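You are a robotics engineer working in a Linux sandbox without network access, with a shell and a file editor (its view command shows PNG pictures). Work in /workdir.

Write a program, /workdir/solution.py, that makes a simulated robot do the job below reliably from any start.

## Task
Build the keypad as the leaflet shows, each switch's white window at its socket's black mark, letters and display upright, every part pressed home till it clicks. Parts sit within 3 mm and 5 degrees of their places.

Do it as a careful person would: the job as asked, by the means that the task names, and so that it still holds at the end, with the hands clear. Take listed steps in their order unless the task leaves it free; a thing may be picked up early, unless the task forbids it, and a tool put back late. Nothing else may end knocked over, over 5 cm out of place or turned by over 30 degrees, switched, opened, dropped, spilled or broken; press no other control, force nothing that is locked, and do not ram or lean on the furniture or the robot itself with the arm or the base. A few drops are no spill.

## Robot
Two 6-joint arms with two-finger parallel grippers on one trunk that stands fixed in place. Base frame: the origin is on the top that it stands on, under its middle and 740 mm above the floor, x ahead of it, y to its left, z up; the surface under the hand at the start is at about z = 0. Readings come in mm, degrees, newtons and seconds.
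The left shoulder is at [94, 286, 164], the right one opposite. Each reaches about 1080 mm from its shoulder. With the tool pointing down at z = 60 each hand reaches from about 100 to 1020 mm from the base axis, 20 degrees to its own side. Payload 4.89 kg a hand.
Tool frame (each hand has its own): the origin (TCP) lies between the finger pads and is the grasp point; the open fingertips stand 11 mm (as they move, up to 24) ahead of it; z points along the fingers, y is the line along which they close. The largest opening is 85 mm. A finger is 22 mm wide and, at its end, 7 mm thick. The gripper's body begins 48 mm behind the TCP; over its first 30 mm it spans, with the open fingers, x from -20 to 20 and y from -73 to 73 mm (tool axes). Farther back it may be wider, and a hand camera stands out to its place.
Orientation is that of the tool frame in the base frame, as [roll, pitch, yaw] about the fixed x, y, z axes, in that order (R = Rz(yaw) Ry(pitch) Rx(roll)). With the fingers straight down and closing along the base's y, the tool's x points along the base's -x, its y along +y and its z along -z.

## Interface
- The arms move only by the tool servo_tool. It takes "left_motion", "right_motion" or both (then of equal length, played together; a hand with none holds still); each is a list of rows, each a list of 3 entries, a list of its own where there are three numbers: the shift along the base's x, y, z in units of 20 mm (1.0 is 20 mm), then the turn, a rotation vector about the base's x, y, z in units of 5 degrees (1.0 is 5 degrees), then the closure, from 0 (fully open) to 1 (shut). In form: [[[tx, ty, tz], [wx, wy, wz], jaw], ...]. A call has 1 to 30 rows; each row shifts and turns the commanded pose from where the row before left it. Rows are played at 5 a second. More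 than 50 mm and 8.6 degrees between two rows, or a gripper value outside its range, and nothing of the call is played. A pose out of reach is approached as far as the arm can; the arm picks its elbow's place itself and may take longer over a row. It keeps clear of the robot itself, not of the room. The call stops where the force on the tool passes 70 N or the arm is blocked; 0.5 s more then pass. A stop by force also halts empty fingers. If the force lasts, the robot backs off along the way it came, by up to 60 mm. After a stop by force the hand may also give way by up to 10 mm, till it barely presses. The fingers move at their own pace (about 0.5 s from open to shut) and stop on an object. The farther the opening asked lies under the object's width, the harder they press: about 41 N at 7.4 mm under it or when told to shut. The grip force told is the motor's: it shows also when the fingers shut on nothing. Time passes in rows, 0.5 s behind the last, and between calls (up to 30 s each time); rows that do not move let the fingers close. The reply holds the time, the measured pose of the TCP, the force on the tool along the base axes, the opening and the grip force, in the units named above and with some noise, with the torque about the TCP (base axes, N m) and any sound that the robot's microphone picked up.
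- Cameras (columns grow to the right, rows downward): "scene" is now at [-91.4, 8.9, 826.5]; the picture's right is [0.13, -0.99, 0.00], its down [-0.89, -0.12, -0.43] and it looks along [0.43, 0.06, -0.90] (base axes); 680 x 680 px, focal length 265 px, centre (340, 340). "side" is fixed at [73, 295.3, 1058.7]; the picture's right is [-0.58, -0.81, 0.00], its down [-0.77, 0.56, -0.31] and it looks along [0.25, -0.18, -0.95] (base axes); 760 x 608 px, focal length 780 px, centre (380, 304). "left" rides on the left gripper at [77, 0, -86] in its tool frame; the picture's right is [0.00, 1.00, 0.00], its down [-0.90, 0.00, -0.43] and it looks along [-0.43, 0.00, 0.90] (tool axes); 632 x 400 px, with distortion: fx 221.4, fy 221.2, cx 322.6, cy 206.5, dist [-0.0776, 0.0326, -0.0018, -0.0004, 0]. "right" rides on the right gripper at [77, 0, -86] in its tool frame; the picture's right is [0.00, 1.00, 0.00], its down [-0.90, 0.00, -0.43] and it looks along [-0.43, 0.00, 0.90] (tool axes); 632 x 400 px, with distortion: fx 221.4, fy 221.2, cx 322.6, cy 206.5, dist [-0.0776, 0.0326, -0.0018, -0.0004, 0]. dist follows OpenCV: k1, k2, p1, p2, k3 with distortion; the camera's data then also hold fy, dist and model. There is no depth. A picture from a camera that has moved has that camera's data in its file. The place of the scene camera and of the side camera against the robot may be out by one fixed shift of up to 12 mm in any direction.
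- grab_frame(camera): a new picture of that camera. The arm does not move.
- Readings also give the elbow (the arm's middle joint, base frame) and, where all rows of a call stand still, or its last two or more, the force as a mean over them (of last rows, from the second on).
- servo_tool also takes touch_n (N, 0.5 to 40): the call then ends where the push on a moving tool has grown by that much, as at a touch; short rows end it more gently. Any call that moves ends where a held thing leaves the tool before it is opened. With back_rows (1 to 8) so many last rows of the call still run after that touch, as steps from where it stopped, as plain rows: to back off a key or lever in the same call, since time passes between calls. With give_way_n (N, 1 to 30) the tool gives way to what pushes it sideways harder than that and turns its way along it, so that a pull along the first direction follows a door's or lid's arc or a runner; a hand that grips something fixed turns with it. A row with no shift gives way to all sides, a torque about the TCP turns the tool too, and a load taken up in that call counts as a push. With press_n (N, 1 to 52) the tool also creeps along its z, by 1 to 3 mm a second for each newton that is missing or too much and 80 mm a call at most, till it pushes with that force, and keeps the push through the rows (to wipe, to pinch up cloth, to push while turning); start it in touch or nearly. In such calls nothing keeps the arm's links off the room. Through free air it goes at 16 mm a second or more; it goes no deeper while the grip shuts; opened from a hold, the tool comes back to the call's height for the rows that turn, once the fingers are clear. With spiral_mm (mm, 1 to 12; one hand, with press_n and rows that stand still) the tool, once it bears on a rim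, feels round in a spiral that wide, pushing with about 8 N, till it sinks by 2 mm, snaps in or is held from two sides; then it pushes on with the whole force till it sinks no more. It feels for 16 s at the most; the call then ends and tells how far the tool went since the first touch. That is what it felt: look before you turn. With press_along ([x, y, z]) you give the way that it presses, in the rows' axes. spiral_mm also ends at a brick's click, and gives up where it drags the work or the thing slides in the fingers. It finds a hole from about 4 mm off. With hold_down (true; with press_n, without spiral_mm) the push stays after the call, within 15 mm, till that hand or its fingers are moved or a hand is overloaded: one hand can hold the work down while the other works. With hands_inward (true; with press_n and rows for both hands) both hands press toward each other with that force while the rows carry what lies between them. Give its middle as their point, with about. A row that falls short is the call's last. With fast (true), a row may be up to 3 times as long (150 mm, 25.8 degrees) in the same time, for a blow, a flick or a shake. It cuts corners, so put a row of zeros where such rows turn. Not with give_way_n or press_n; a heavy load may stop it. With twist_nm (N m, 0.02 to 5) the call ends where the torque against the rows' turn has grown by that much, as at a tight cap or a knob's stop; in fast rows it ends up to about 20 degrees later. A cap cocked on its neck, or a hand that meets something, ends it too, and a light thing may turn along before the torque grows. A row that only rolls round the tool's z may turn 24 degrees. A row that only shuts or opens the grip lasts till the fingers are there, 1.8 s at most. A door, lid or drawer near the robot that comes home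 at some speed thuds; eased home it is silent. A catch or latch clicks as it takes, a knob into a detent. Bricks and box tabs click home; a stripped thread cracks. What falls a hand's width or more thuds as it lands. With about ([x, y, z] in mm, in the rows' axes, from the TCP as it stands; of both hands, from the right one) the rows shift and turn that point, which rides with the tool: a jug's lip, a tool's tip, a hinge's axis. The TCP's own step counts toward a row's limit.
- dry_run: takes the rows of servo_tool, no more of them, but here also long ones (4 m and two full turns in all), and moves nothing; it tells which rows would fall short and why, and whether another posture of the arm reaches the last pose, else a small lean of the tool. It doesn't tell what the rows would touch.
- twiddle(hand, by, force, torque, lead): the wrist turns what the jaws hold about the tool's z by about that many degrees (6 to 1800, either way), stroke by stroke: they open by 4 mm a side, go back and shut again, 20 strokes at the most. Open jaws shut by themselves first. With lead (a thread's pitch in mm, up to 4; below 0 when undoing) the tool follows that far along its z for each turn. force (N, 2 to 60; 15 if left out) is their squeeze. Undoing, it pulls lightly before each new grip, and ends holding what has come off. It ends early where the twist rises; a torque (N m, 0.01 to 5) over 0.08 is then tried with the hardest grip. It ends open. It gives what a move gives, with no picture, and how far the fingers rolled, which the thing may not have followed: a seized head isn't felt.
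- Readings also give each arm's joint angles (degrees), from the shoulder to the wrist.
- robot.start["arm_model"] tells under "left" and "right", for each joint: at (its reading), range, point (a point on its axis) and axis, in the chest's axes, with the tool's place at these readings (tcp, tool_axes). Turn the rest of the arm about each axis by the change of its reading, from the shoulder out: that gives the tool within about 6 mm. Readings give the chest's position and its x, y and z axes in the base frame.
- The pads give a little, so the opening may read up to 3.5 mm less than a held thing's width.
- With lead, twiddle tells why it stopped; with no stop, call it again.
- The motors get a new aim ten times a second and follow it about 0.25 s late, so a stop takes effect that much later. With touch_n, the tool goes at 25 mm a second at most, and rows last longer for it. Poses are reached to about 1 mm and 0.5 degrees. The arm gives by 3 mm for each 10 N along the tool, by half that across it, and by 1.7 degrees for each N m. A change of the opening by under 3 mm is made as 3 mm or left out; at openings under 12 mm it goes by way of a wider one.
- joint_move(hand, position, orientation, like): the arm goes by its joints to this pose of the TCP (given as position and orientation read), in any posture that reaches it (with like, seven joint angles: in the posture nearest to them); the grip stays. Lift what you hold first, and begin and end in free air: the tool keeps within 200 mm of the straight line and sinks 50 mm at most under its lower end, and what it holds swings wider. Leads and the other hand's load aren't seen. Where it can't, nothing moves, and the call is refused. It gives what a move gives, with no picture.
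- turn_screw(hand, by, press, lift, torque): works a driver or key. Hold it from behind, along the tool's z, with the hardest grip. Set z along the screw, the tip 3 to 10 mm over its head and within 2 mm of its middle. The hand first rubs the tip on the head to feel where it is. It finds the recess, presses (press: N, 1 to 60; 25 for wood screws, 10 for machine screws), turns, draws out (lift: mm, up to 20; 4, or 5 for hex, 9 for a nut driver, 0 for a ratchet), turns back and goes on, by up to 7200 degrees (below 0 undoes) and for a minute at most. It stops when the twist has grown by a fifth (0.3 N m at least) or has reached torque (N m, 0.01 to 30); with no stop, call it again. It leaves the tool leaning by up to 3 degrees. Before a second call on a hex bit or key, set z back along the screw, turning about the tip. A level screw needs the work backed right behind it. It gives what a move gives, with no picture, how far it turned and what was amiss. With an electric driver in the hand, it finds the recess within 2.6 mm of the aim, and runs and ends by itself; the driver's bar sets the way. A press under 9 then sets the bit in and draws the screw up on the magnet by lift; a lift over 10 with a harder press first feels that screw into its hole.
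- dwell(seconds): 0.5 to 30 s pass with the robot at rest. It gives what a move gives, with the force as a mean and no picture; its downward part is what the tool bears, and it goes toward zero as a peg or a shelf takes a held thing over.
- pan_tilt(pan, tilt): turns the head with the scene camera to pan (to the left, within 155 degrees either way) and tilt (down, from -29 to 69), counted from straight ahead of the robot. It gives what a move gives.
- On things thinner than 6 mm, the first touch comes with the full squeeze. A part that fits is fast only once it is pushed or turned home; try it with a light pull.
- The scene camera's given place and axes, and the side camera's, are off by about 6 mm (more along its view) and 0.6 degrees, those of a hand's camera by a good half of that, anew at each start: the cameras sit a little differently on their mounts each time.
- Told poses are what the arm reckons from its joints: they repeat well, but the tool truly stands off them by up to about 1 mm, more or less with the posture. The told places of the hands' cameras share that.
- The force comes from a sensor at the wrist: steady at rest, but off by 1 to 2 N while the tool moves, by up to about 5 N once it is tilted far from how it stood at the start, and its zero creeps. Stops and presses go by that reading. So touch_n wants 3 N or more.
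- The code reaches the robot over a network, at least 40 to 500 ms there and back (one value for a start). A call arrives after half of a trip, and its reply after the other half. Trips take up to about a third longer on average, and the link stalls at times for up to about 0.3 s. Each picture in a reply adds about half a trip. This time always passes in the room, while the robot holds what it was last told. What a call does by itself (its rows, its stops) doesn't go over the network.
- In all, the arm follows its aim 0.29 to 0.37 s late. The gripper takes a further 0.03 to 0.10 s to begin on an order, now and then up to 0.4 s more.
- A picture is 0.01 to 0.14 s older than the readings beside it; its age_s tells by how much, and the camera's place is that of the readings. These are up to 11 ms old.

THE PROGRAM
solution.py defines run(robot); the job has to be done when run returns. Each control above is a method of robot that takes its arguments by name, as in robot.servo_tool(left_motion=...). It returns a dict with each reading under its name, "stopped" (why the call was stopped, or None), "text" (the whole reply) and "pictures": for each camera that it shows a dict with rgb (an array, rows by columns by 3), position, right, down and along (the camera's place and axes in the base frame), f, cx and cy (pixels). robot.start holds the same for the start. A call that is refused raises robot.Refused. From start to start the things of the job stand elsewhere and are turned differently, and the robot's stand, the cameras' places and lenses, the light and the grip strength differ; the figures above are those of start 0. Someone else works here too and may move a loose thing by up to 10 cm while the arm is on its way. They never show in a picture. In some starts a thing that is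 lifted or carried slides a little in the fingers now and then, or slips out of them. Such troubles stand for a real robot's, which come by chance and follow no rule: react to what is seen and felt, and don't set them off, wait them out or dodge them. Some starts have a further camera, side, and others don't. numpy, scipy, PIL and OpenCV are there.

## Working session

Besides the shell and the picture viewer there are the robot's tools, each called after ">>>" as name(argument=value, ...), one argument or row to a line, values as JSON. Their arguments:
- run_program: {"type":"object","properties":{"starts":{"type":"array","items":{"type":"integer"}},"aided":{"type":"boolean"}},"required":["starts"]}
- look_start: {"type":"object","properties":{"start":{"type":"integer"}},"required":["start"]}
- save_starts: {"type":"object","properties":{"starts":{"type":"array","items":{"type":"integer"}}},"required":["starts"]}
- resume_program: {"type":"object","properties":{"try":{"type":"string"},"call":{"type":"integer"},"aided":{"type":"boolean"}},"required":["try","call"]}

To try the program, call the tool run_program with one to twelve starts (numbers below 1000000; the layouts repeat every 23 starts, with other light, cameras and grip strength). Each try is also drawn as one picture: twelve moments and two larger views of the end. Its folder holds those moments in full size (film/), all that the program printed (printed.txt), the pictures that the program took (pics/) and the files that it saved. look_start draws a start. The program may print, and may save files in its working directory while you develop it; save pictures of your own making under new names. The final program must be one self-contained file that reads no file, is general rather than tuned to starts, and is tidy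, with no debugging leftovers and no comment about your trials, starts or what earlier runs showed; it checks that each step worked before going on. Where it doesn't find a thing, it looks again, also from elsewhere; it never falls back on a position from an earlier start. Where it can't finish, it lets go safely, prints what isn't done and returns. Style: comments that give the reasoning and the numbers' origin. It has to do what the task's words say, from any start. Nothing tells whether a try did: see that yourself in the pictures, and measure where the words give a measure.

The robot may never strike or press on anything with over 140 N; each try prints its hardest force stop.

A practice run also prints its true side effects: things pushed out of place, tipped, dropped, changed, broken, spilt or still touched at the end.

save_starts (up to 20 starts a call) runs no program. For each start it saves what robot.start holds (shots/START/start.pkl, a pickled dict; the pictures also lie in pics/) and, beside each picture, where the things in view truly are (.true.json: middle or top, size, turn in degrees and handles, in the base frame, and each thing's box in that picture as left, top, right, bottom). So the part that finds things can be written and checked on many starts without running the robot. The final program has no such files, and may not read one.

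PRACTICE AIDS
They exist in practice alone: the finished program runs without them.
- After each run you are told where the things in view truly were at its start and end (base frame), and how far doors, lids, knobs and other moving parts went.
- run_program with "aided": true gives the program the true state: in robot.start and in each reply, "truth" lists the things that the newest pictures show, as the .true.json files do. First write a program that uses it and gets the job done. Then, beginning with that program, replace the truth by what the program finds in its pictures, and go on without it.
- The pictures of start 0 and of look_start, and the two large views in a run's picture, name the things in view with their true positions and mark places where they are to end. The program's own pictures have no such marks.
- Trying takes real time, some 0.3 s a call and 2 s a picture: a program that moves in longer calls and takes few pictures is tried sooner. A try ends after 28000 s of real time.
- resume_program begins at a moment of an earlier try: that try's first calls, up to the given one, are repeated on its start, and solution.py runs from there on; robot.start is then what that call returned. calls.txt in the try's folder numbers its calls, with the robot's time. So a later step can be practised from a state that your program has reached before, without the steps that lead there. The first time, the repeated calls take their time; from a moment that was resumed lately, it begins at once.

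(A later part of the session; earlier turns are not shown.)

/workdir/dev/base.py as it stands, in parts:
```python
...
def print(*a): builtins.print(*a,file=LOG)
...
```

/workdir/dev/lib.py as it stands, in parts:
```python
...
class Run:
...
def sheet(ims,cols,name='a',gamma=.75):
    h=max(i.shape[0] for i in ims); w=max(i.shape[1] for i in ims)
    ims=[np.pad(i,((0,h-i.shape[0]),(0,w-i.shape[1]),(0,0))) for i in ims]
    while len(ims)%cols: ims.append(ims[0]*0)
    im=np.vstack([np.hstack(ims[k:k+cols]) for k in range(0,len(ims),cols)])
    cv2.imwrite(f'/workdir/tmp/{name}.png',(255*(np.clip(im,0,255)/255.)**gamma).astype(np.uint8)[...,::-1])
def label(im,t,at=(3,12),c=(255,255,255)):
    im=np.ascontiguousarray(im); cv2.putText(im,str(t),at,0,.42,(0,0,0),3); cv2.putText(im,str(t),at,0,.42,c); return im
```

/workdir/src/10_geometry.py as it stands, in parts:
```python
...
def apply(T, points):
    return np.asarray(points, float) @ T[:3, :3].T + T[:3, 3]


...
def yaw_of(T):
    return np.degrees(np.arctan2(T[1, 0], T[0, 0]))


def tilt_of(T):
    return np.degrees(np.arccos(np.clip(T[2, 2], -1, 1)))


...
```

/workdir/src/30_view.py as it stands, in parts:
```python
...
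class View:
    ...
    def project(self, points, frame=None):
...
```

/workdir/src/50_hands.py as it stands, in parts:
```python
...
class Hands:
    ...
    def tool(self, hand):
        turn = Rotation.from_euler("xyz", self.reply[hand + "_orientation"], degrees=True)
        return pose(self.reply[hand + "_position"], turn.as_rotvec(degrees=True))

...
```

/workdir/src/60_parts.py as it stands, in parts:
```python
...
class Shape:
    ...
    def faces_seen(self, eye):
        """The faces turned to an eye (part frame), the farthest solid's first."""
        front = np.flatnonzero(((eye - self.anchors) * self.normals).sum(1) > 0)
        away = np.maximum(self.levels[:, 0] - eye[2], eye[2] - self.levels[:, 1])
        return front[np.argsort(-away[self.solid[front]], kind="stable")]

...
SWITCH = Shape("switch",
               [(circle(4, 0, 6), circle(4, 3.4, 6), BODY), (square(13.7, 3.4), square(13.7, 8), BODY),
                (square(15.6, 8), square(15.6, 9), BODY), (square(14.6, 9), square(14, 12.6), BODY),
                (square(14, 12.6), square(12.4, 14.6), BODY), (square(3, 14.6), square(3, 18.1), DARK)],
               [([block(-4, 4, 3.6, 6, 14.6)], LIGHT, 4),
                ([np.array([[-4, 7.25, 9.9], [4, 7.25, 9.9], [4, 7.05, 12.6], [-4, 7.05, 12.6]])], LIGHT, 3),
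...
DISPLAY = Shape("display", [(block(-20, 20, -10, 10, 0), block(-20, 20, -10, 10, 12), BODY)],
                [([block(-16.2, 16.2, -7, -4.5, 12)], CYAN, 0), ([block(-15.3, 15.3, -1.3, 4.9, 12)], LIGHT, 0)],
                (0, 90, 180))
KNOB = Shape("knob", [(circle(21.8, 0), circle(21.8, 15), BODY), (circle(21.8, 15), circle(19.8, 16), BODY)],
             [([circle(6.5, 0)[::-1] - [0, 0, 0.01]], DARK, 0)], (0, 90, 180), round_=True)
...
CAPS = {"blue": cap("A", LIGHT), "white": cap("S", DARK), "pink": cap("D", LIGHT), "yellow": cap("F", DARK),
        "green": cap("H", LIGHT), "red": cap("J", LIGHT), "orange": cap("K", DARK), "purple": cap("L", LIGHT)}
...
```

>>> run_program(
  starts=[46,47],
  aided=true,
)

```text
start 46: the program ran to its end; ended at 242 s after 131 calls; force stops 0; side effects: none; picture: runs/018_start46/film.png
truly, at the start (base frame, mm): keypad case middle [287.0, 22.0, 18.0], turned -97.0 degrees; key switch middle [468.0, 334.0, 9.0], turned -165.0 degrees; key switch middle [247.0, 447.0, 9.0], turned -139.0 degrees; key switch middle [337.0, 383.0, 9.0], turned -139.0 degrees; key switch middle [166.0, 240.0, 9.0], turned -48.0 degrees; key switch middle [149.0, 319.0, 9.0], turned -55.0 degrees; key switch middle [374.0, 218.0, 15.0], turned -64.0 degrees; key switch middle [36.0, 295.0, 9.0], turned 113.0 degrees; key switch middle [357.0, 465.0, 9.0], turned 24.0 degrees; score display middle [398.0, -28.0, 6.0], turned 128.0 degrees; tall keycap middle [376.0, -368.0, 6.0], turned 51.0 degrees; tall keycap middle [93.0, -243.0, 6.0], turned -40.0 degrees; tall keycap middle [189.0, 7.0, 6.0], turned 138.0 degrees; tall keycap middle [304.0, -260.0, 6.0], turned 76.0 degrees; tall keycap middle [539.0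, -240.0, 6.0], turned -153.0 degrees; tall keycap middle [304.0, -300.0, 6.0], turned 132.0 degrees
truly, at the end (base frame, mm): keypad case middle [287.0, 22.0, 18.0], turned -97.0 degrees; key switch middle [468.0, 334.0, 9.0], turned -165.0 degrees; key switch middle [247.0, 447.0, 9.0], turned -139.0 degrees; key switch middle [337.0, 383.0, 9.0], turned -139.0 degrees; key switch middle [166.0, 240.0, 9.0], turned -48.0 degrees; key switch middle [149.0, 319.0, 9.0], turned -55.0 degrees; key switch middle [374.0, 218.0, 15.0], turned -64.0 degrees; key switch middle [36.0, 295.0, 9.0], turned 113.0 degrees; key switch middle [357.0, 465.0, 9.0], turned 24.0 degrees; score display middle [398.0, -28.0, 6.0], turned 128.0 degrees; tall keycap middle [376.0, -368.0, 6.0], turned 51.0 degrees; tall keycap middle [93.0, -243.0, 6.0], turned -40.0 degrees; tall keycap middle [189.0, 7.0, 6.0], turned 138.0 degrees; tall keycap middle [304.0, -260.0, 6.0], turned 76.0 degrees; tall keycap middle [539.0, -240.0, 6.0], turned -153.0 degrees; tall keycap middle [304.0, -300.0, 6.0], turned 132.0 degrees
the red switch: the right arm has no clear way
the red switch: the right arm has no clear way
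the red switch: the right arm has no clear way
the red switch: the right arm has no clear way
the red switch: the right arm has no clear way
the red switch: the right arm has no clear way
the red switch: the right arm has no clear way
the red switch: the right arm has no clear way
the red switch: the right arm has no clear way
the red switch: the right arm has no clear way
the red switch: the right arm has no clear way
the red switch: the right arm has no clear way
the red switch: the right arm has no clear way
the red switch: the right arm has no clear way
Stopped: the red switch could not be fitted.
Not fitted: ['the red switch', 'the yellow switch', 'the green switch', 'the blue switch', 'the purple switch', 'the orange switch', 'the teal switch', 'the pink switch', 'the display', 'the blue cap', 'the white cap', 'the pink cap', 'the yellow cap', 'the green cap', 'the red cap', 'the orange cap', 'the purple cap', 'the left knob', 'the right knob']

start 47: the program ran to its end; ended at 302 s after 176 calls; force stops 0; side effects: kp switch0 is still touched; picture: runs/018_start47/film.png
truly, at the start (base frame, mm): keypad case middle [345.0, 14.0, 18.0], turned 93.0 degrees; key switch middle [348.0, 219.0, 9.0], turned 39.0 degrees; key switch middle [178.0, 390.0, 9.0], turned 155.0 degrees; key switch middle [433.0, 413.0, 9.0], turned -160.0 degrees; key switch middle [268.0, 207.0, 9.0], turned -49.0 degrees; key switch middle [199.0, 300.0, 9.0], turned 103.0 degrees; key switch middle [415.0, 219.0, 9.0], turned 149.0 degrees; key switch middle [196.0, 227.0, 9.0], turned 102.0 degrees; key switch middle [366.0, 410.0, 8.0], turned -66.0 degrees; score display middle [440.0, -9.0, 6.0], turned 70.0 degrees; tall keycap middle [309.0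, -285.0, 6.0], turned -165.0 degrees; tall keycap middle [287.0, -229.0, 6.0], turned -147.0 degrees; tall keycap middle [359.0, -264.0, 6.0], turned 67.0 degrees; tall keycap middle [258.0, -6.0, 6.0], turned 111.0 degrees; tall keycap middle [466.0, -103.0, 6.0], turned 91.0 degrees; tall keycap middle [400.0, -370.0, 6.0], turned 6.0 degrees
truly, at the end (base frame, mm): keypad case middle [345.0, 14.0, 18.0], turned 93.0 degrees; key switch middle [368.0, -71.0, 50.0], turned 92.0 degrees; key switch middle [178.0, 390.0, 9.0], turned 155.0 degrees; key switch middle [433.0, 413.0, 9.0], turned -160.0 degrees; key switch middle [268.0, 207.0, 9.0], turned -49.0 degrees; key switch middle [199.0, 300.0, 9.0], turned 103.0 degrees; key switch middle [415.0, 219.0, 9.0], turned 149.0 degrees; key switch middle [196.0, 227.0, 9.0], turned 102.0 degrees; key switch middle [366.0, 410.0, 8.0], turned -66.0 degrees; score display middle [440.0, -9.0, 6.0], turned 70.0 degrees; tall keycap middle [309.0, -285.0, 6.0], turned -165.0 degrees; tall keycap middle [287.0, -229.0, 6.0], turned -147.0 degrees; tall keycap middle [359.0, -264.0, 6.0], turned 67.0 degrees; tall keycap middle [258.0, -6.0, 6.0], turned 111.0 degrees; tall keycap middle [466.0, -103.0, 6.0], turned 91.0 degrees; tall keycap middle [400.0, -370.0, 6.0], turned 6.0 degrees
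the red switch: it does not go into its place
the red switch: the arm has no way there
the red switch: the arm has no way there
the red switch: the arm has no way there
Stopped: the red switch could not be set down.
Not fitted: ['the red switch', 'the yellow switch', 'the green switch', 'the blue switch', 'the purple switch', 'the orange switch', 'the teal switch', 'the pink switch', 'the display', 'the blue cap', 'the white cap', 'the pink cap', 'the yellow cap', 'the green cap', 'the red cap', 'the orange cap', 'the purple cap', 'the left knob', 'the right knob']
```

```bash
cd /workdir; grep -v ' pic ' runs/018_start46/log.txt | cut -c1-170 | sed -n 8,16p; echo; cut -c1-170 runs/018_start47/log.txt | sed -n '/^leaflet/,$p' | head -50
```

```text
right calibrated [287.1  21.7  21.9] -96.85 0.99 [ 0.3 -2.6  3.5] [-0.4 -0.2  0. ]
    no route right [-220.  158.  186.   11.   99.  -39.] [ 18. 447. 206.   1.  85.  77.] [-1000.     45.2]
    no route right [-220.  158.  186.   11.   99.  -39.] [ 17. 424. 206.  -1.  85.  97.] [-1000.     54.1]
    no route right [-220.  158.  186.   11.   99.  -39.] [ 19. 470. 206.   3.  86.  58.] [-1000.     38.9]
    no route right [-220.  158.  186.   11.   99.  -39.] [ 18. 405. 206.  -2.  86. 118.] [-1000.     66.9]
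    no route right [-220.  158.  186.   11.   99.  -39.] [ 20. 491. 206.   4.  87.  40.] [-1000.    38.]
    no route right [-220.  158.  186.   11.   99.  -39.] [ 20. 393. 206.  -4.  87. 140.] [-1000.     81.3]
leaflet (array([-15.,  -3.,   0.]), array([ 0.,  0., -1.])) 0.22
== the red switch t 167.8

leaflet (array([6., 6., 0.]), array([0., 0., 0.])) 0.24
== the red switch t 178.2
  pic 29 left call 109
  pic 30 left call 113
  seen red switch [348.1 218.9  -0. ] yaw 39.19 tilt 0.55 un 0.04 lead 5.08 size 17.27
  grasp left [  12.  325.   34.    0.   90. -129.] width 15.6 rest None
  pic 31 left call 118
  pre [-0.   0.3  0. ] [0.  0.  0.3] un 0.05
  at [ 0.5 -0.1  0. ] [-0.2 -0.3 -0. ] [-0.4  0.  -0.6]
  width 14.5 51.4 [-0.4  0.1 -0.1]
  pic 32 left call 127
  hold [ 0.6 -0.2 -0.2] [ 0.  -2.7  0. ] un 0.04
  pic 33 left call 131
  hold [ 0.4  0.2 -1.4] [ 0.  -0.1  0. ] un 0.06
   case 0.16 -0.02 -0.22 -0.23 share 0.97
    stop: stopped in row 5 (left hand): the force on the tool changed by as much as was asked; the commanded pose now lies on the row's line, as far along as the tool got
  touch [0.2 0.3 7. ] [-0.  -0.  -0.1] [-0.6  0.2  0. ]
  pic 34 left call 137
  hold [ 1.  -0.1 -0.4] [0. 7. 0.] un 0.07
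   case 0.14 -0.27 0.27 -0.01 share 0.9
    stop: stopped in row 5 (left hand): the force on the tool changed by as much as was asked; the commanded pose now lies on the row's line, as far along as the tool got
  touch [0.1 0.1 6.7] [-0.   0.3 -0.1] [-1.   0.5  0.3]
    stop: stopped in row 6 (left hand): the force on the tool changed by as much as was asked; the commanded pose now lies on the row's line, as far along as the tool got
  touch [0.3 0.3 6.3] [ 0.  -0.2 -0.1] [-0.8  0.3  0.3]
    stop: stopped in row 6 (left hand): the force on the tool changed by as much as was asked; the commanded pose now lies on the row's line, as far along as the tool got
  touch [-0.   0.2  6.7] [ 0.1 -0.3 -0.2] [-0.5  0.  -0.2]
    stop: stopped in row 6 (left hand): the force on the tool changed by as much as was asked; the commanded pose now lies on the row's line, as far along as the tool got
  touch [0.6 0.2 6.4] [ 0.2  0.  -0.2] [-1.   0.  -0.1]
    stop: stopped in row 5 (left hand): the force on the tool changed by as much as was asked; the commanded pose now lies on the row's line, as far along as the tool got
  touch [-0.3 -0.2  6.9] [-0.3 -0.   0.3] [-1.7 -0.2  0.1]
    stop: stopped in row 9 (left hand): the force on the tool changed by as much as was asked; the commanded pose now lies on the row's line, as far along as the tool got
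  touch [-0.   0.3  3.4] [ 0.3  0.  -0.2] [-0.8 -0.2  0.7]
    stop: stopped in row 5 (left hand): the force on the tool changed by as much as was asked; the commanded pose now lies on the row's line, as far along as the tool got
  touch [0.2 0.3 6.7] [-0.1  0.1 -0.2] [-1.8 -0.2 -0.2]
SETBACK it does not go into its place
SETBACK2 the arm has no way there
SETBACK2 the arm has no way there
SETBACK2 the arm has no way there
STOPPED the red switch could not be set down
real 245.73 cpu 36.64
```

```bash
cd /workdir/dev; cat > dbg.py <<'E'
"""python dbg.py RUN first last : crops round tracked parts with the drawing beside them"""
from lib import *
import sys
r=Run(sys.argv[1]); lo,hi=int(sys.argv[2]),int(sys.argv[3]); SH=dict(CAPS,switch=SWITCH,display=DISPLAY,knob=KNOB); ims=[]
R=int(sys.argv[4]) if len(sys.argv)>4 else 35
for i,n,F in r.d['dbg']:
    if not lo<=i<=hi: continue
    v=r[i]; sh=SH[n]; c=v.project(apply(F,sh.middle)).astype(int); z=280/(2*R)
    im=cv2.resize(np.pad(v.rgb,((R,R),(R,R),(0,0)))[c[1]:c[1]+2*R,c[0]:c[0]+2*R],(280,280),interpolation=cv2.INTER_CUBIC); im2=im.copy()
    px=((v.project(apply(F,sh.corners))-c+R+.5)*z-.5)
    for f in sh.faces_seen(apply(inv(F),v.eye)):
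        cv2.polylines(im2,[np.int32(px[l]*16) for l in sh.loops[f]],True,(0,255,0),1,cv2.LINE_AA,4)
    ims.append(np.hstack([label(im,i),im2]))
sheet(ims,3)
E
python dbg.py 018_start47 31 34; python - <<'E'
from lib import *
r=Run('018_start47')
for i,n,F in r.d['dbg']:
    v=r[i]; t=min((t for t in r.d['views'][i]['truth']),key=lambda t:norm(apply(F,SWITCH.middle)-t['centre'])); print(i,apply(F,SWITCH.middle),yaw_of(F),tilt_of(F),t['centre'],t['yaw'],t['tilt'],v.tool[:3,3])
E
```

```text
31 [347.96 219.16   9.1 ] 39.51525914060252 0.0 [348.0, 219.0, 9.0] 39.0 0 [349.5 220.1  74.1]
32 [348.14 219.51  50.  ] 39.514263024185254 2.639313087089988 [347.0, 219.0, 50.0] 39.0 1 [349.3 220.   74.5]
33 [368.32 -66.26  64.53] 92.99509025032393 0.15172344781992025 [369.0, -67.0, 63.0] 93.0 3 [368.3 -66.5  87.6]
34 [367.59 -64.86  30.17] 92.49999999999999 6.996524179709665 [368.0, -67.0, 28.0] 92.0 3 [367.8 -66.1  52.8]
```

View /workdir/tmp/a.png

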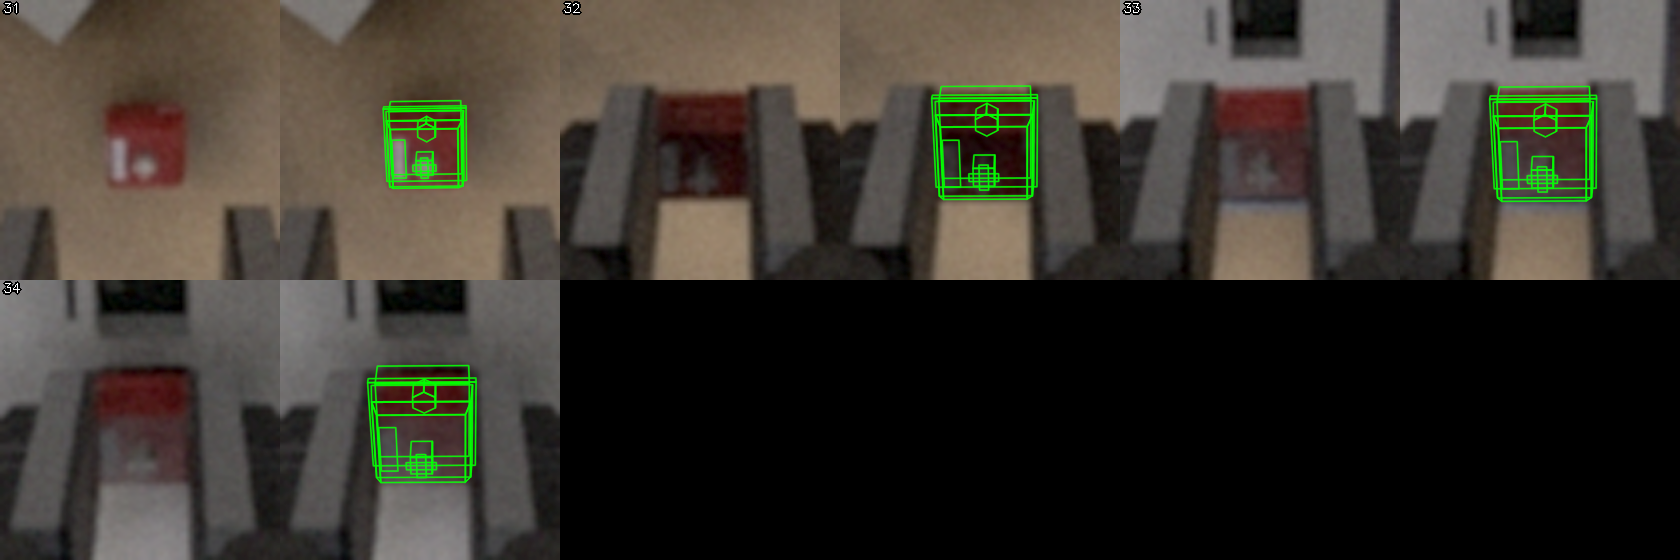

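```bash
cd /workdir; ls; ls src dev; wc -l src/*
```

```text
dev
pics
runs
shots
solution.py
src
start0
tmp
dev:
base.py
build.sh
cam.py
case0.py
case1.py
case1L.py
col0.py
col1.py
colr.py
dbg.py
e1.py
e2.py
e3.py
e4.py
e5.py
e6.py
e7.py
e8.py
fail0.py
fit0.py
hue0.py
j.py
kin.py
kin0.py
leaf.py
leaf1.py
leaf2.py
let0.py
lib.py
plan0.py
reach0.py
sheet.py
surv0.py
t1.py
top.py
truth.py
w2.py
w3.py
w4.py
wire.py
wrap.py
x.py

src:
05_dev.py
10_geometry.py
20_arm.py
30_view.py
40_bench.py
50_hands.py
60_parts.py
65_find.py
70_scout.py
80_grasp.py
90_job.py
    4 src/05_dev.py
  113 src/10_geometry.py
  136 src/20_arm.py
  123 src/30_view.py
  133 src/40_bench.py
  226 src/50_hands.py
  128 src/60_parts.py
  270 src/65_find.py
  252 src/70_scout.py
  133 src/80_grasp.py
  254 src/90_job.py
 1772 total
```

```bash
cd /workdir; cat src/05_dev.py src/10_geometry.py src/20_arm.py src/30_view.py; cat dev/build.sh dev/wrap.py
```

```text
import time as _time, pickle as _pickle  # dev
_LOG = open("log.txt", "w", buffering=1) if __name__ != "S" else None  # dev
def say(*a): print(*[round(float(x), 2) if isinstance(x, (float, np.floating)) else x for x in a], file=_LOG)  # dev
_DBG = []  # dev
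import itertools
from collections import Counter, namedtuple

import cv2
import numpy as np
from numpy.linalg import inv, norm
from scipy.ndimage import gaussian_filter1d, map_coordinates
from scipy.optimize import least_squares
from scipy.spatial.transform import Rotation

HANDS = ("left", "right")
OTHER = {"left": "right", "right": "left"}
UP = np.array([0.0, 0.0, 1.0])


class Setback(Exception):
    """A step did not work and may be tried again; the text says what was found."""


class DeadEnd(Exception):
    """The job cannot go on."""


# ---------------------------------------------------------------------- geometry
# Lengths are in mm, angles in degrees, and poses are 4 x 4 matrices.

def pose(at=(0, 0, 0), turn=(0, 0, 0)):
    """The pose at a point, turned by a rotation vector."""
    T = np.eye(4)
    T[:3, :3] = cv2.Rodrigues(np.radians(np.array(turn, float)))[0]
    T[:3, 3] = at
    return T


def level(x, y, z, yaw):
    return pose((x, y, z), (0, 0, yaw))


def apply(T, points):
    return np.asarray(points, float) @ T[:3, :3].T + T[:3, 3]


def moved(T, shift=(0, 0, 0), turn=(0, 0, 0)):
    """T shifted along, and turned in place about, the base's axes."""
    out = pose(turn=turn) @ T
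    out[:3, 3] = T[:3, 3] + shift
    return out


def change(start, end):
    """The shift and the turn that moved() needs to get from one pose to another."""
    turn = Rotation.from_matrix(end[:3, :3] @ start[:3, :3].T).as_rotvec(degrees=True)
    return end[:3, 3] - start[:3, 3], turn


def line(start, end, stride, twist):
    """Evenly spaced poses after start, up to end, at most stride mm and twist degrees apart."""
    shift, turn = change(start, end)
    count = int(max(norm(shift) / stride, norm(turn) / twist)) + 1
    return [moved(start, shift * k / count, turn * k / count) for k in range(1, count + 1)]


def yaw_of(T):
    return np.degrees(np.arctan2(T[1, 0], T[0, 0]))


def tilt_of(T):
    return np.degrees(np.arccos(np.clip(T[2, 2], -1, 1)))


def wrapped(angle):
    return (angle + 180) % 360 - 180


class Box:
    """A box grown by a radius, which also serves as a rod or a ball.

    The arm is to stay gap away from it.
    """

    def __init__(self, frame, half, radius=0.0, gap=3.0):
        self.frame, self.half = frame, np.array(half, float)
        self.radius, self.gap = radius, gap

    @classmethod
    def rod(cls, start, end, radius, gap=3.0):
        along = np.subtract(end, start)
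        axis = np.cross(UP, along)
        angle = np.degrees(np.arctan2(norm(axis), along[2]))
        frame = pose(np.add(start, end) / 2, axis / (norm(axis) + 1e-9) * angle)
        return cls(frame, (0, 0, norm(along) / 2), radius, gap)

    def local(self, points):
        return (points - self.frame[:3, 3]) @ self.frame[:3, :3]

    def distance(self, points):
        """From its surface to each point; negative inside."""
        beyond = np.abs(self.local(points)) - self.half
        return norm(np.maximum(beyond, 0), axis=-1) + np.minimum(beyond.max(-1), 0) - self.radius

    def hides(self, eye, points):
        """Whether it lies between the eye and each point."""
        start = self.local(eye)
        way = self.local(points) - start + 1e-9
        reach = self.half + self.radius
        low, high = (-reach - start) / way, (reach - start) / way
        enter, leave = np.minimum(low, high).max(-1), np.maximum(low, high).min(-1)
        crossed = (enter < leave) & (leave > 0) & (enter < 1)
        if self.radius and crossed.any():      # its corners are round: try along the crossing
            steps = np.linspace(np.maximum(enter[crossed], 0), np.minimum(leave[crossed], 1), 9)
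            passed = eye + steps[..., None] * (points[crossed] - eye)
            crossed[crossed] = self.distance(passed).min(0) < 0
        return crossed


# ------------------------------------------------------------------------ an arm
# Sizes and joint ranges are the right arm's in robot.start["arm_model"]; the left one is its
# mirror image. A posture is six numbers: the base joint's angle, the wrist's distance ahead of
# the base axis, the TCP's height, the wrist's pitch and the last two joint angles. A straight
# line between two postures swings round the base at an even height and never winds a joint up.

MIRROR = {"right": np.array([1.0, 1, 1]), "left": np.array([1.0, -1, 1])}
SHOULDER = np.array([60.0, -420, 164])
UPPER_ARM, FOREARM, WRIST_ASIDE, WRIST_AHEAD, WRIST_TO_TCP = 425.0, 392.0, 134.0, 100.0, 242.0
JOINT_LOW = np.array([-170, -95, 2, -66, -170, -175]) + 2
JOINT_HIGH = np.array([170, 112, 164, 273, 170, 175]) - 2
POSTURE_MM = np.array([8, 1, 1, 4, 4, 2])      # rough travel of the hand for a unit of each number

WIDEST = 85.0
FINGER_HALF = 11.0                              # half a finger's width
FINGERS_DOWN = pose(turn=(0, 180, 0))
LENS = np.array([77.0, 0, -86])                 # the hand camera, in the tool frame


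def fingertip(opening):
    """How far the tips stand ahead of the TCP, as felt on the bench at several openings."""
    return np.interp(opening, [0, 16, 30, 45, 60, 85], [23.9, 24.3, 23.6, 21.8, 18.9, 10.9])


def posture_of(hand, tool):
    """The posture that puts the TCP at a pose. Skeleton tells whether the arm can take it."""
    m = MIRROR[hand]
    x_axis, z_axis = tool[:3, 0] * m, tool[:3, 2] * m
    wrist = tool[:3, 3] * m - WRIST_TO_TCP * z_axis - SHOULDER
    ahead = np.sqrt(max(wrist[0] ** 2 + wrist[1] ** 2 - WRIST_ASIDE ** 2, 0))
    swing = np.arctan2(wrist[1], wrist[0]) - np.arctan2(WRIST_ASIDE, ahead)
    out = np.array([np.cos(swing), np.sin(swing), 0])
    pitch = np.arctan2(-z_axis @ out, -z_axis[2])
    link = np.cos(pitch) * out - np.sin(pitch) * UP
    bend = np.arccos(np.clip(z_axis @ np.cross(UP, out), -1, 1))
    roll = np.arctan2(-x_axis @ np.cross(z_axis, link), -x_axis @ link)
    return np.array([np.degrees(swing), ahead, tool[2, 3], *np.degrees([pitch, bend, roll])])


class Skeleton:
    """Where an arm's links are in each of a list of postures."""

    def __init__(self, hand, postures):
        postures = np.atleast_2d(postures)
        swing, _, _, pitch, bend, roll = np.radians(postures).T[..., None]
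        out = np.cos(swing) * [1, 0, 0] + np.sin(swing) * [0, 1, 0]
        aside = np.cross(UP, out)
        link = np.cos(pitch) * out - np.sin(pitch) * UP
        z_axis = np.cross(aside, link) * np.sin(bend) + aside * np.cos(bend)
        x_axis = -link * np.cos(roll) - np.cross(z_axis, link) * np.sin(roll)
        rise = postures[:, 2:3] - WRIST_TO_TCP * z_axis[:, 2:] - SHOULDER[2]
        wrist = SHOULDER + postures[:, 1:2] * out + WRIST_ASIDE * aside + rise * UP
        span_out = postures[:, 1:2] - WRIST_AHEAD * np.cos(pitch)
        span_up = rise + WRIST_AHEAD * np.sin(pitch)
        elbow_cos = (span_out ** 2 + span_up ** 2 - UPPER_ARM ** 2 - FOREARM ** 2) / (2 * UPPER_ARM * FOREARM)
        fold = np.arccos(np.clip(elbow_cos, -1, 1))
        lean = np.arctan2(span_out, span_up) - np.arctan2(FOREARM * np.sin(fold), UPPER_ARM + FOREARM * elbow_cos)
        joints = np.degrees(np.hstack([swing, lean, fold, lean + fold - pitch, bend, roll]))
        # An arm that is almost straight, or a wrist near its singular line, moves badly.
        self.possible = (np.all((joints > JOINT_LOW) & (joints < JOINT_HIGH), axis=1) & (joints[:, 2] > 14)
                         & (np.abs(joints[:, 4] - 90) < 65) & (postures[:, 1] > 40))

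        m = MIRROR[hand]
        self.tools = np.tile(np.eye(4), (len(postures), 1, 1))
        self.tools[:, :3] = np.stack([x_axis * m, np.cross(z_axis * m, x_axis * m), z_axis * m,
                                      (wrist + WRIST_TO_TCP * z_axis) * m], axis=-1)
        # Links as rods (start, end, radius), with radii measured in pictures of the arm.
        shoulder = SHOULDER + 0 * out
        elbow = shoulder + UPPER_ARM * (np.sin(lean) * out + np.cos(lean) * UP)
        knee = wrist - WRIST_AHEAD * link
        forearm_end = knee - 127 * aside
        self.trunk, self.outer = ([(a * m, b * m, r) for a, b, r in rods] for rods in (
            [(shoulder - 164 * UP, shoulder - 134 * UP, 72), (shoulder - 134 * UP, shoulder + 15 * UP, 62),
             (shoulder, shoulder + 155 * aside, 62), (shoulder + 138 * aside, elbow + 138 * aside, 58)],
            [(elbow + 138 * aside, elbow, 62), (elbow, forearm_end, 48), (forearm_end, knee + 20 * aside, 42),
             (knee - 20 * link, wrist, 42)]))

    def in_base(self, points):
        """Points of the tool frame, for every posture."""
        return np.einsum("nij,kj->nki", self.tools[:, :3, :3], points) + self.tools[:, None, :3, 3]


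def hand_rods(opening):
    """The gripper as rods in the tool frame, as the other hand's camera shows it."""
    tip, half = fingertip(opening), opening / 2
    rods = [((0, 0, -125), (0, 0, -280), 42), ((0, -12, -75), (0, 12, -75), 28),        # body, palm
            ((82, 0, -100), (40, 0, -118), 18), ((-47, 0, -92), (-47, 0, -108), 18)]    # camera, plug
    for side in (-1, 1):
        knuckle, joint = (0, side * (43 + opening / 7), -74), (0, side * (half + 16), tip - 52)
        rods += [(joint, knuckle, 20), ((-7, side * (half + 6), tip - 22), (7, side * (half + 6), tip - 22), 7)]
        rods += [((x, side * (half + 3.5), tip - 3), (x, side * (half + 3.5), tip - 36), 3.6) for x in (-8, 0, 8)]
    return [(np.array(a, float), np.array(b, float), r) for a, b, r in rods]


def balls_along(start, end, radius):
    """Centres of balls that fill a rod, or the same rod in several postures."""
    count = int(np.max(norm(end - start, axis=-1)) / max(0.9 * radius, 8)) + 2
    return np.linspace(start, end, count, axis=-2)


def arm_boxes(hand, posture, opening, gap=45.0):
    """An arm at rest, as an obstacle. The robot itself keeps some 35 mm between its arms."""
    bones = Skeleton(hand, posture)
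    links = [Box.rod(a[0], b[0], r, gap) for a, b, r in bones.trunk + bones.outer]
    return links + [Box.rod(*apply(bones.tools[0], [a, b]), r, gap) for a, b, r in hand_rods(opening)]


# The head's mast: foot, bracket and the leaning pole, as the hand cameras show them.
MAST = [Box(pose((0, 0, 20)), (0, 0, 20), 49, gap=14), Box(pose((-24, 0, 96)), (96, 25, 9), gap=10),
        Box.rod((-8, 0, 105), (-160, 0, 770), 22, gap=25)]
SELF_GAP = 23.0          # what dry_run wants between a hand and its own base, shoulder or upper arm


def clearance(hand, postures, opening, boxes, floor, load=None):
    """For each posture, how much room the arm has beyond what it must keep; negative if too little.

    The hand is to stay over the height floor. load is a held thing's middle (tool frame) and radius.
    """
    bones = Skeleton(hand, postures)
    rods = hand_rods(opening) + ([(load[0], load[0], load[1])] if load else [])
    groups = [(bones.in_base(balls_along(a, b, r)), r) for a, b, r in rods]
    groups += [(balls_along(a, b, r), r) for a, b, r in bones.outer[::-1]]
    centres = np.concatenate([g for g, _ in groups], axis=1)
    radii = np.concatenate([np.full(g.shape[1], r) for g, r in groups])
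    room = (centres[..., 2] - radii).min(1) - floor
    for box in boxes:
        room = np.minimum(room, (box.distance(centres) - radii).min(1) - box.gap)
    free = sum(g.shape[1] for g, _ in groups[:len(rods) + 1])     # the hand and the wrist's last link
    for start, end, radius in bones.trunk:
        along, offsets = (end - start)[:, None], centres[:, :free] - start[:, None]
        share = np.clip((offsets * along).sum(-1) / (along ** 2).sum(-1), 0, 1)
        apart = norm(offsets - share[..., None] * along, axis=-1) - radii[:free] - radius
        room = np.minimum(room, apart.min(1) - SELF_GAP)
    return np.where(bones.possible, room, -1000.0)


# ---------------------------------------------------------------------- pictures

class View:
    """A picture, its camera's pose, and the parts of the robot that were in the way."""

    def __init__(self, picture, mount=np.eye(4), blockers=(), hand=None, tool=None):
        self.rgb = np.ascontiguousarray(np.asarray(picture["rgb"])[..., :3], np.uint8)
        axes = np.array([picture["right"], picture["down"], picture["along"]], float).T
        self.told = pose(picture["position"], Rotation.from_matrix(axes).as_rotvec(degrees=True))
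        self.frame = self.told @ mount
        self.focal = np.array([picture["f"], picture.get("fy", picture["f"])], float)
        self.centre = np.array([picture["cx"], picture["cy"]], float)
        self.bending = np.array(picture.get("dist", [0] * 5), float)
        self.blockers, self.hand, self.tool = list(blockers), hand, tool

    @property
    def eye(self):
        return self.frame[:3, 3]

    def pale(self):
        """Green and blue together: white things stand out from wood in these."""
        return self.rgb[..., 1:].mean(2, dtype=np.float32)

    def project(self, points, frame=None):
        frame = self.frame if frame is None else frame
        seen = (points - frame[:3, 3]) @ frame[:3, :3]
        depth = np.maximum(seen[..., 2], 1e-3)
        x, y = np.clip(seen[..., 0] / depth, -5, 5), np.clip(seen[..., 1] / depth, -5, 5)
        k1, k2, p1, p2, k3 = self.bending
        r2 = x * x + y * y
        grown = 1 + r2 * (k1 + r2 * (k2 + r2 * k3))
        return self.centre + self.focal * np.stack([x * grown + 2 * p1 * x * y + p2 * (r2 + 2 * x * x),
                                                    y * grown + 2 * p2 * x * y + p1 * (r2 + 2 * y * y)], -1)

    def rays(self, pixels):
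        straight = cv2.undistortPointsIter(
            ((np.reshape(pixels, (-1, 1, 2)) - self.centre) / self.focal), np.eye(3), self.bending,
            None, None, (cv2.TERM_CRITERIA_COUNT, 20, 0)).reshape(-1, 2)
        rays = np.c_[straight, np.ones(len(straight))] @ self.frame[:3, :3].T
        return rays / norm(rays, axis=1, keepdims=True)

    def on_plane(self, pixels, z):
        """Where the pixels' rays come down to a height; far away if they never do."""
        rays = self.rays(pixels)
        return self.eye + rays * ((z - self.eye[2]) / np.minimum(rays[:, 2:], -1e-3))

    def sees(self, points, boxes=(), border=4):
        points = np.atleast_2d(points)
        pixels = self.project(points)
        seen = np.all((pixels > border) & (pixels < np.array(self.rgb.shape[1::-1]) - 1 - border), -1)
        for box in [*self.blockers, *boxes]:
            seen[seen] = ~box.hides(self.eye, points[seen])
        return seen

    def sample(self, image, points):
        """The image's values at a grid of points in space."""
        return cv2.remap(image, self.project(points).astype(np.float32), None, cv2.INTER_LINEAR)


def grid(xs, ys, z):
    return np.stack([*np.meshgrid(xs, ys), np.full((len(ys), len(xs)), float(z))], -1)


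def rectangle_edges(middle, half, spacing, bright_inside):
    """Spots on a level rectangle's sides, each with a step along the side and one to its brighter face."""
    edges = []
    for axis, side in itertools.product((0, 1), (-1, 1)):
        out, along = side * np.eye(3)[axis], np.eye(3)[1 - axis]
        count = max(1, int(2 * half[1 - axis] / spacing))
        for share in (np.arange(count) + 1) / (count + 1) * 2 - 1:
            spot = np.array(middle) + out * half[axis] + along * share * half[1 - axis]
            edges.append([spot, spot + 0.1 * along, spot + (-0.1 if bright_inside else 0.1) * out])
    return np.array(edges)


def find_edges(view, edges, reach, boxes):
    """For edges expected in a picture: which were found, at what pixels, and the way across them."""
    spot, along, bright = np.moveaxis(view.project(edges), 1, 0)
    across = (along - spot)[:, ::-1] * [-1, 1]
    across *= (np.sign(((bright - spot) * across).sum(1)) / (norm(across, axis=1) + 1e-9))[:, None]
    offsets = np.arange(-reach, reach + 0.01, 0.25)
    lines = spot[:, None] + offsets[:, None] * across[:, None]
    levels = map_coordinates(view.pale(), [lines[..., 1], lines[..., 0]], order=3, mode="nearest")
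    slopes = 4 * gaussian_filter1d(levels, 2, axis=1, order=1)
    peak, rows = slopes[:, 1:-1].argmax(1) + 1, np.arange(len(edges))
    before, top, after = (slopes[rows, peak + k] for k in (-1, 0, 1))
    offset = offsets[peak] + 0.125 * (before - after) / np.minimum(before - 2 * top + after, -1e-6)
    expected = view.sees(edges[:, 0], boxes)
    found = expected & (top > 0.08 * levels.max(1) + 2) & (np.abs(offset) < reach - 0.3)
    return expected, found, spot + offset[:, None] * across, across


def fit_edges(views, edges, guess, reaches, slack, boxes=(), remount=False):
    """The level pose that lays a thing's edges on those in the pictures, and the share that agree.

    slack is how far x, y, z and yaw may be from the guess. With remount, the error of the camera's
    mount is found too, and each picture may be off by the arm's own error of about 0.4 mm.
    """
    slack = np.r_[slack, [3, 3, 3, 0.5, 0.5, 0.5] + [0.4] * 3 * len(views) if remount else []]

    def unpack(x):
        mount = pose(x[4:7], x[7:10]) if remount else None
        frames = [moved(view.told @ mount, x[10 + 3 * k:13 + 3 * k]) if remount else view.frame
                  for k, view in enumerate(views)]
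        return moved(guess, x[:3], (0, 0, x[3])), mount, frames

    def misses(x):
        thing, _, frames = unpack(x)
        spots = apply(thing, edges[:, 0])
        return np.concatenate([((view.project(spots[found], frame) - pixels[found]) * across[found]).sum(1)
                               for view, frame, (_, found, pixels, across) in zip(views, frames, marks)])

    x, thing, mount = np.zeros(len(slack)), guess, None
    for reach in reaches:
        marks = [find_edges(view, apply(thing, edges), reach, boxes) for view in views]
        x = least_squares(lambda x: np.r_[misses(x), 0.3 * x / slack], x, loss="soft_l1", f_scale=0.3).x
        thing, mount, frames = unpack(x)
        for view, frame in zip(views, frames):
            view.frame = frame
    expected = sum(mark[0].sum() for mark in marks)
    return thing, (np.abs(misses(x)) < reaches[-1] / 2).sum() / max(expected, 30), mount
#!/bin/bash
cd /workdir; cat src/*.py dev/wrap.py > solution.py; python -m pyflakes solution.py 2>/dev/null; python -c "import ast;ast.parse(open('solution.py').read())"


# ---- dev wrapper: keeps every view for offline work
np.set_printoptions(precision=1, suppress=True, linewidth=200)
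_VIEWS = []
_picture = Hands.picture
def _keep(self, camera):
    v = _picture(self, camera)
    d = dict(v.__dict__); d['blockers'] = [b.__dict__ for b in v.blockers]
    d['rgb'] = cv2.imencode('.png', v.rgb)[1]; d['truth'] = getattr(self.robot, '_truth', None); d['width'] = self.width(v.hand or 'left')
    d['case'] = self.room.case; d['fitted'] = dict(self.room.fitted)
    v.index = len(_VIEWS); _VIEWS.append(d); say('  pic', v.index, camera, 'call', self.robot.calls)
    return v
Hands.picture = _keep
_init = Job.__init__
def _note_job(self, robot): _init(self, robot); _KEEP['job'] = self
Job.__init__ = _note_job
class _Spy:
    def __init__(s, r): s._r = r; s.start = r.start; s.Refused = r.Refused; s._truth = None; s.calls = 0
    def __getattr__(s, n):
        f = getattr(s._r, n)
        def g(**k):
            s.calls += 1; r = f(**k)
            if n == 'grab_frame': s._truth = r.get('truth')
            h = [l for l in r['text'].split('\n') if l.startswith('heard') or 'left the' in l or 'slid' in l]
            if h: say('      !', s.calls, h)
            return r
        return g
_run = run; _T0 = _time.time(); _KEEP = {}
def run(robot):
    try: _run(_Spy(robot))
    except Exception:
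        import traceback; say('CRASH', traceback.format_exc()); raise
    finally:
        j = _KEEP.pop('job'); names = {id(s): n for n, s in dict(CAPS, switch=SWITCH, display=DISPLAY, knob=KNOB).items()}
        _pickle.dump(dict(views=_VIEWS, mount=j.hands.mount, case=j.room.case, leaflet=j.room.leaflet, bench=j.room.bench, white=j.scout.white,
                          dbg=[(i, names[id(s)], f) for i, s, f in _DBG]), open('views.pkl', 'wb')); say('real', _time.time() - _T0, 'cpu', _time.process_time())
```

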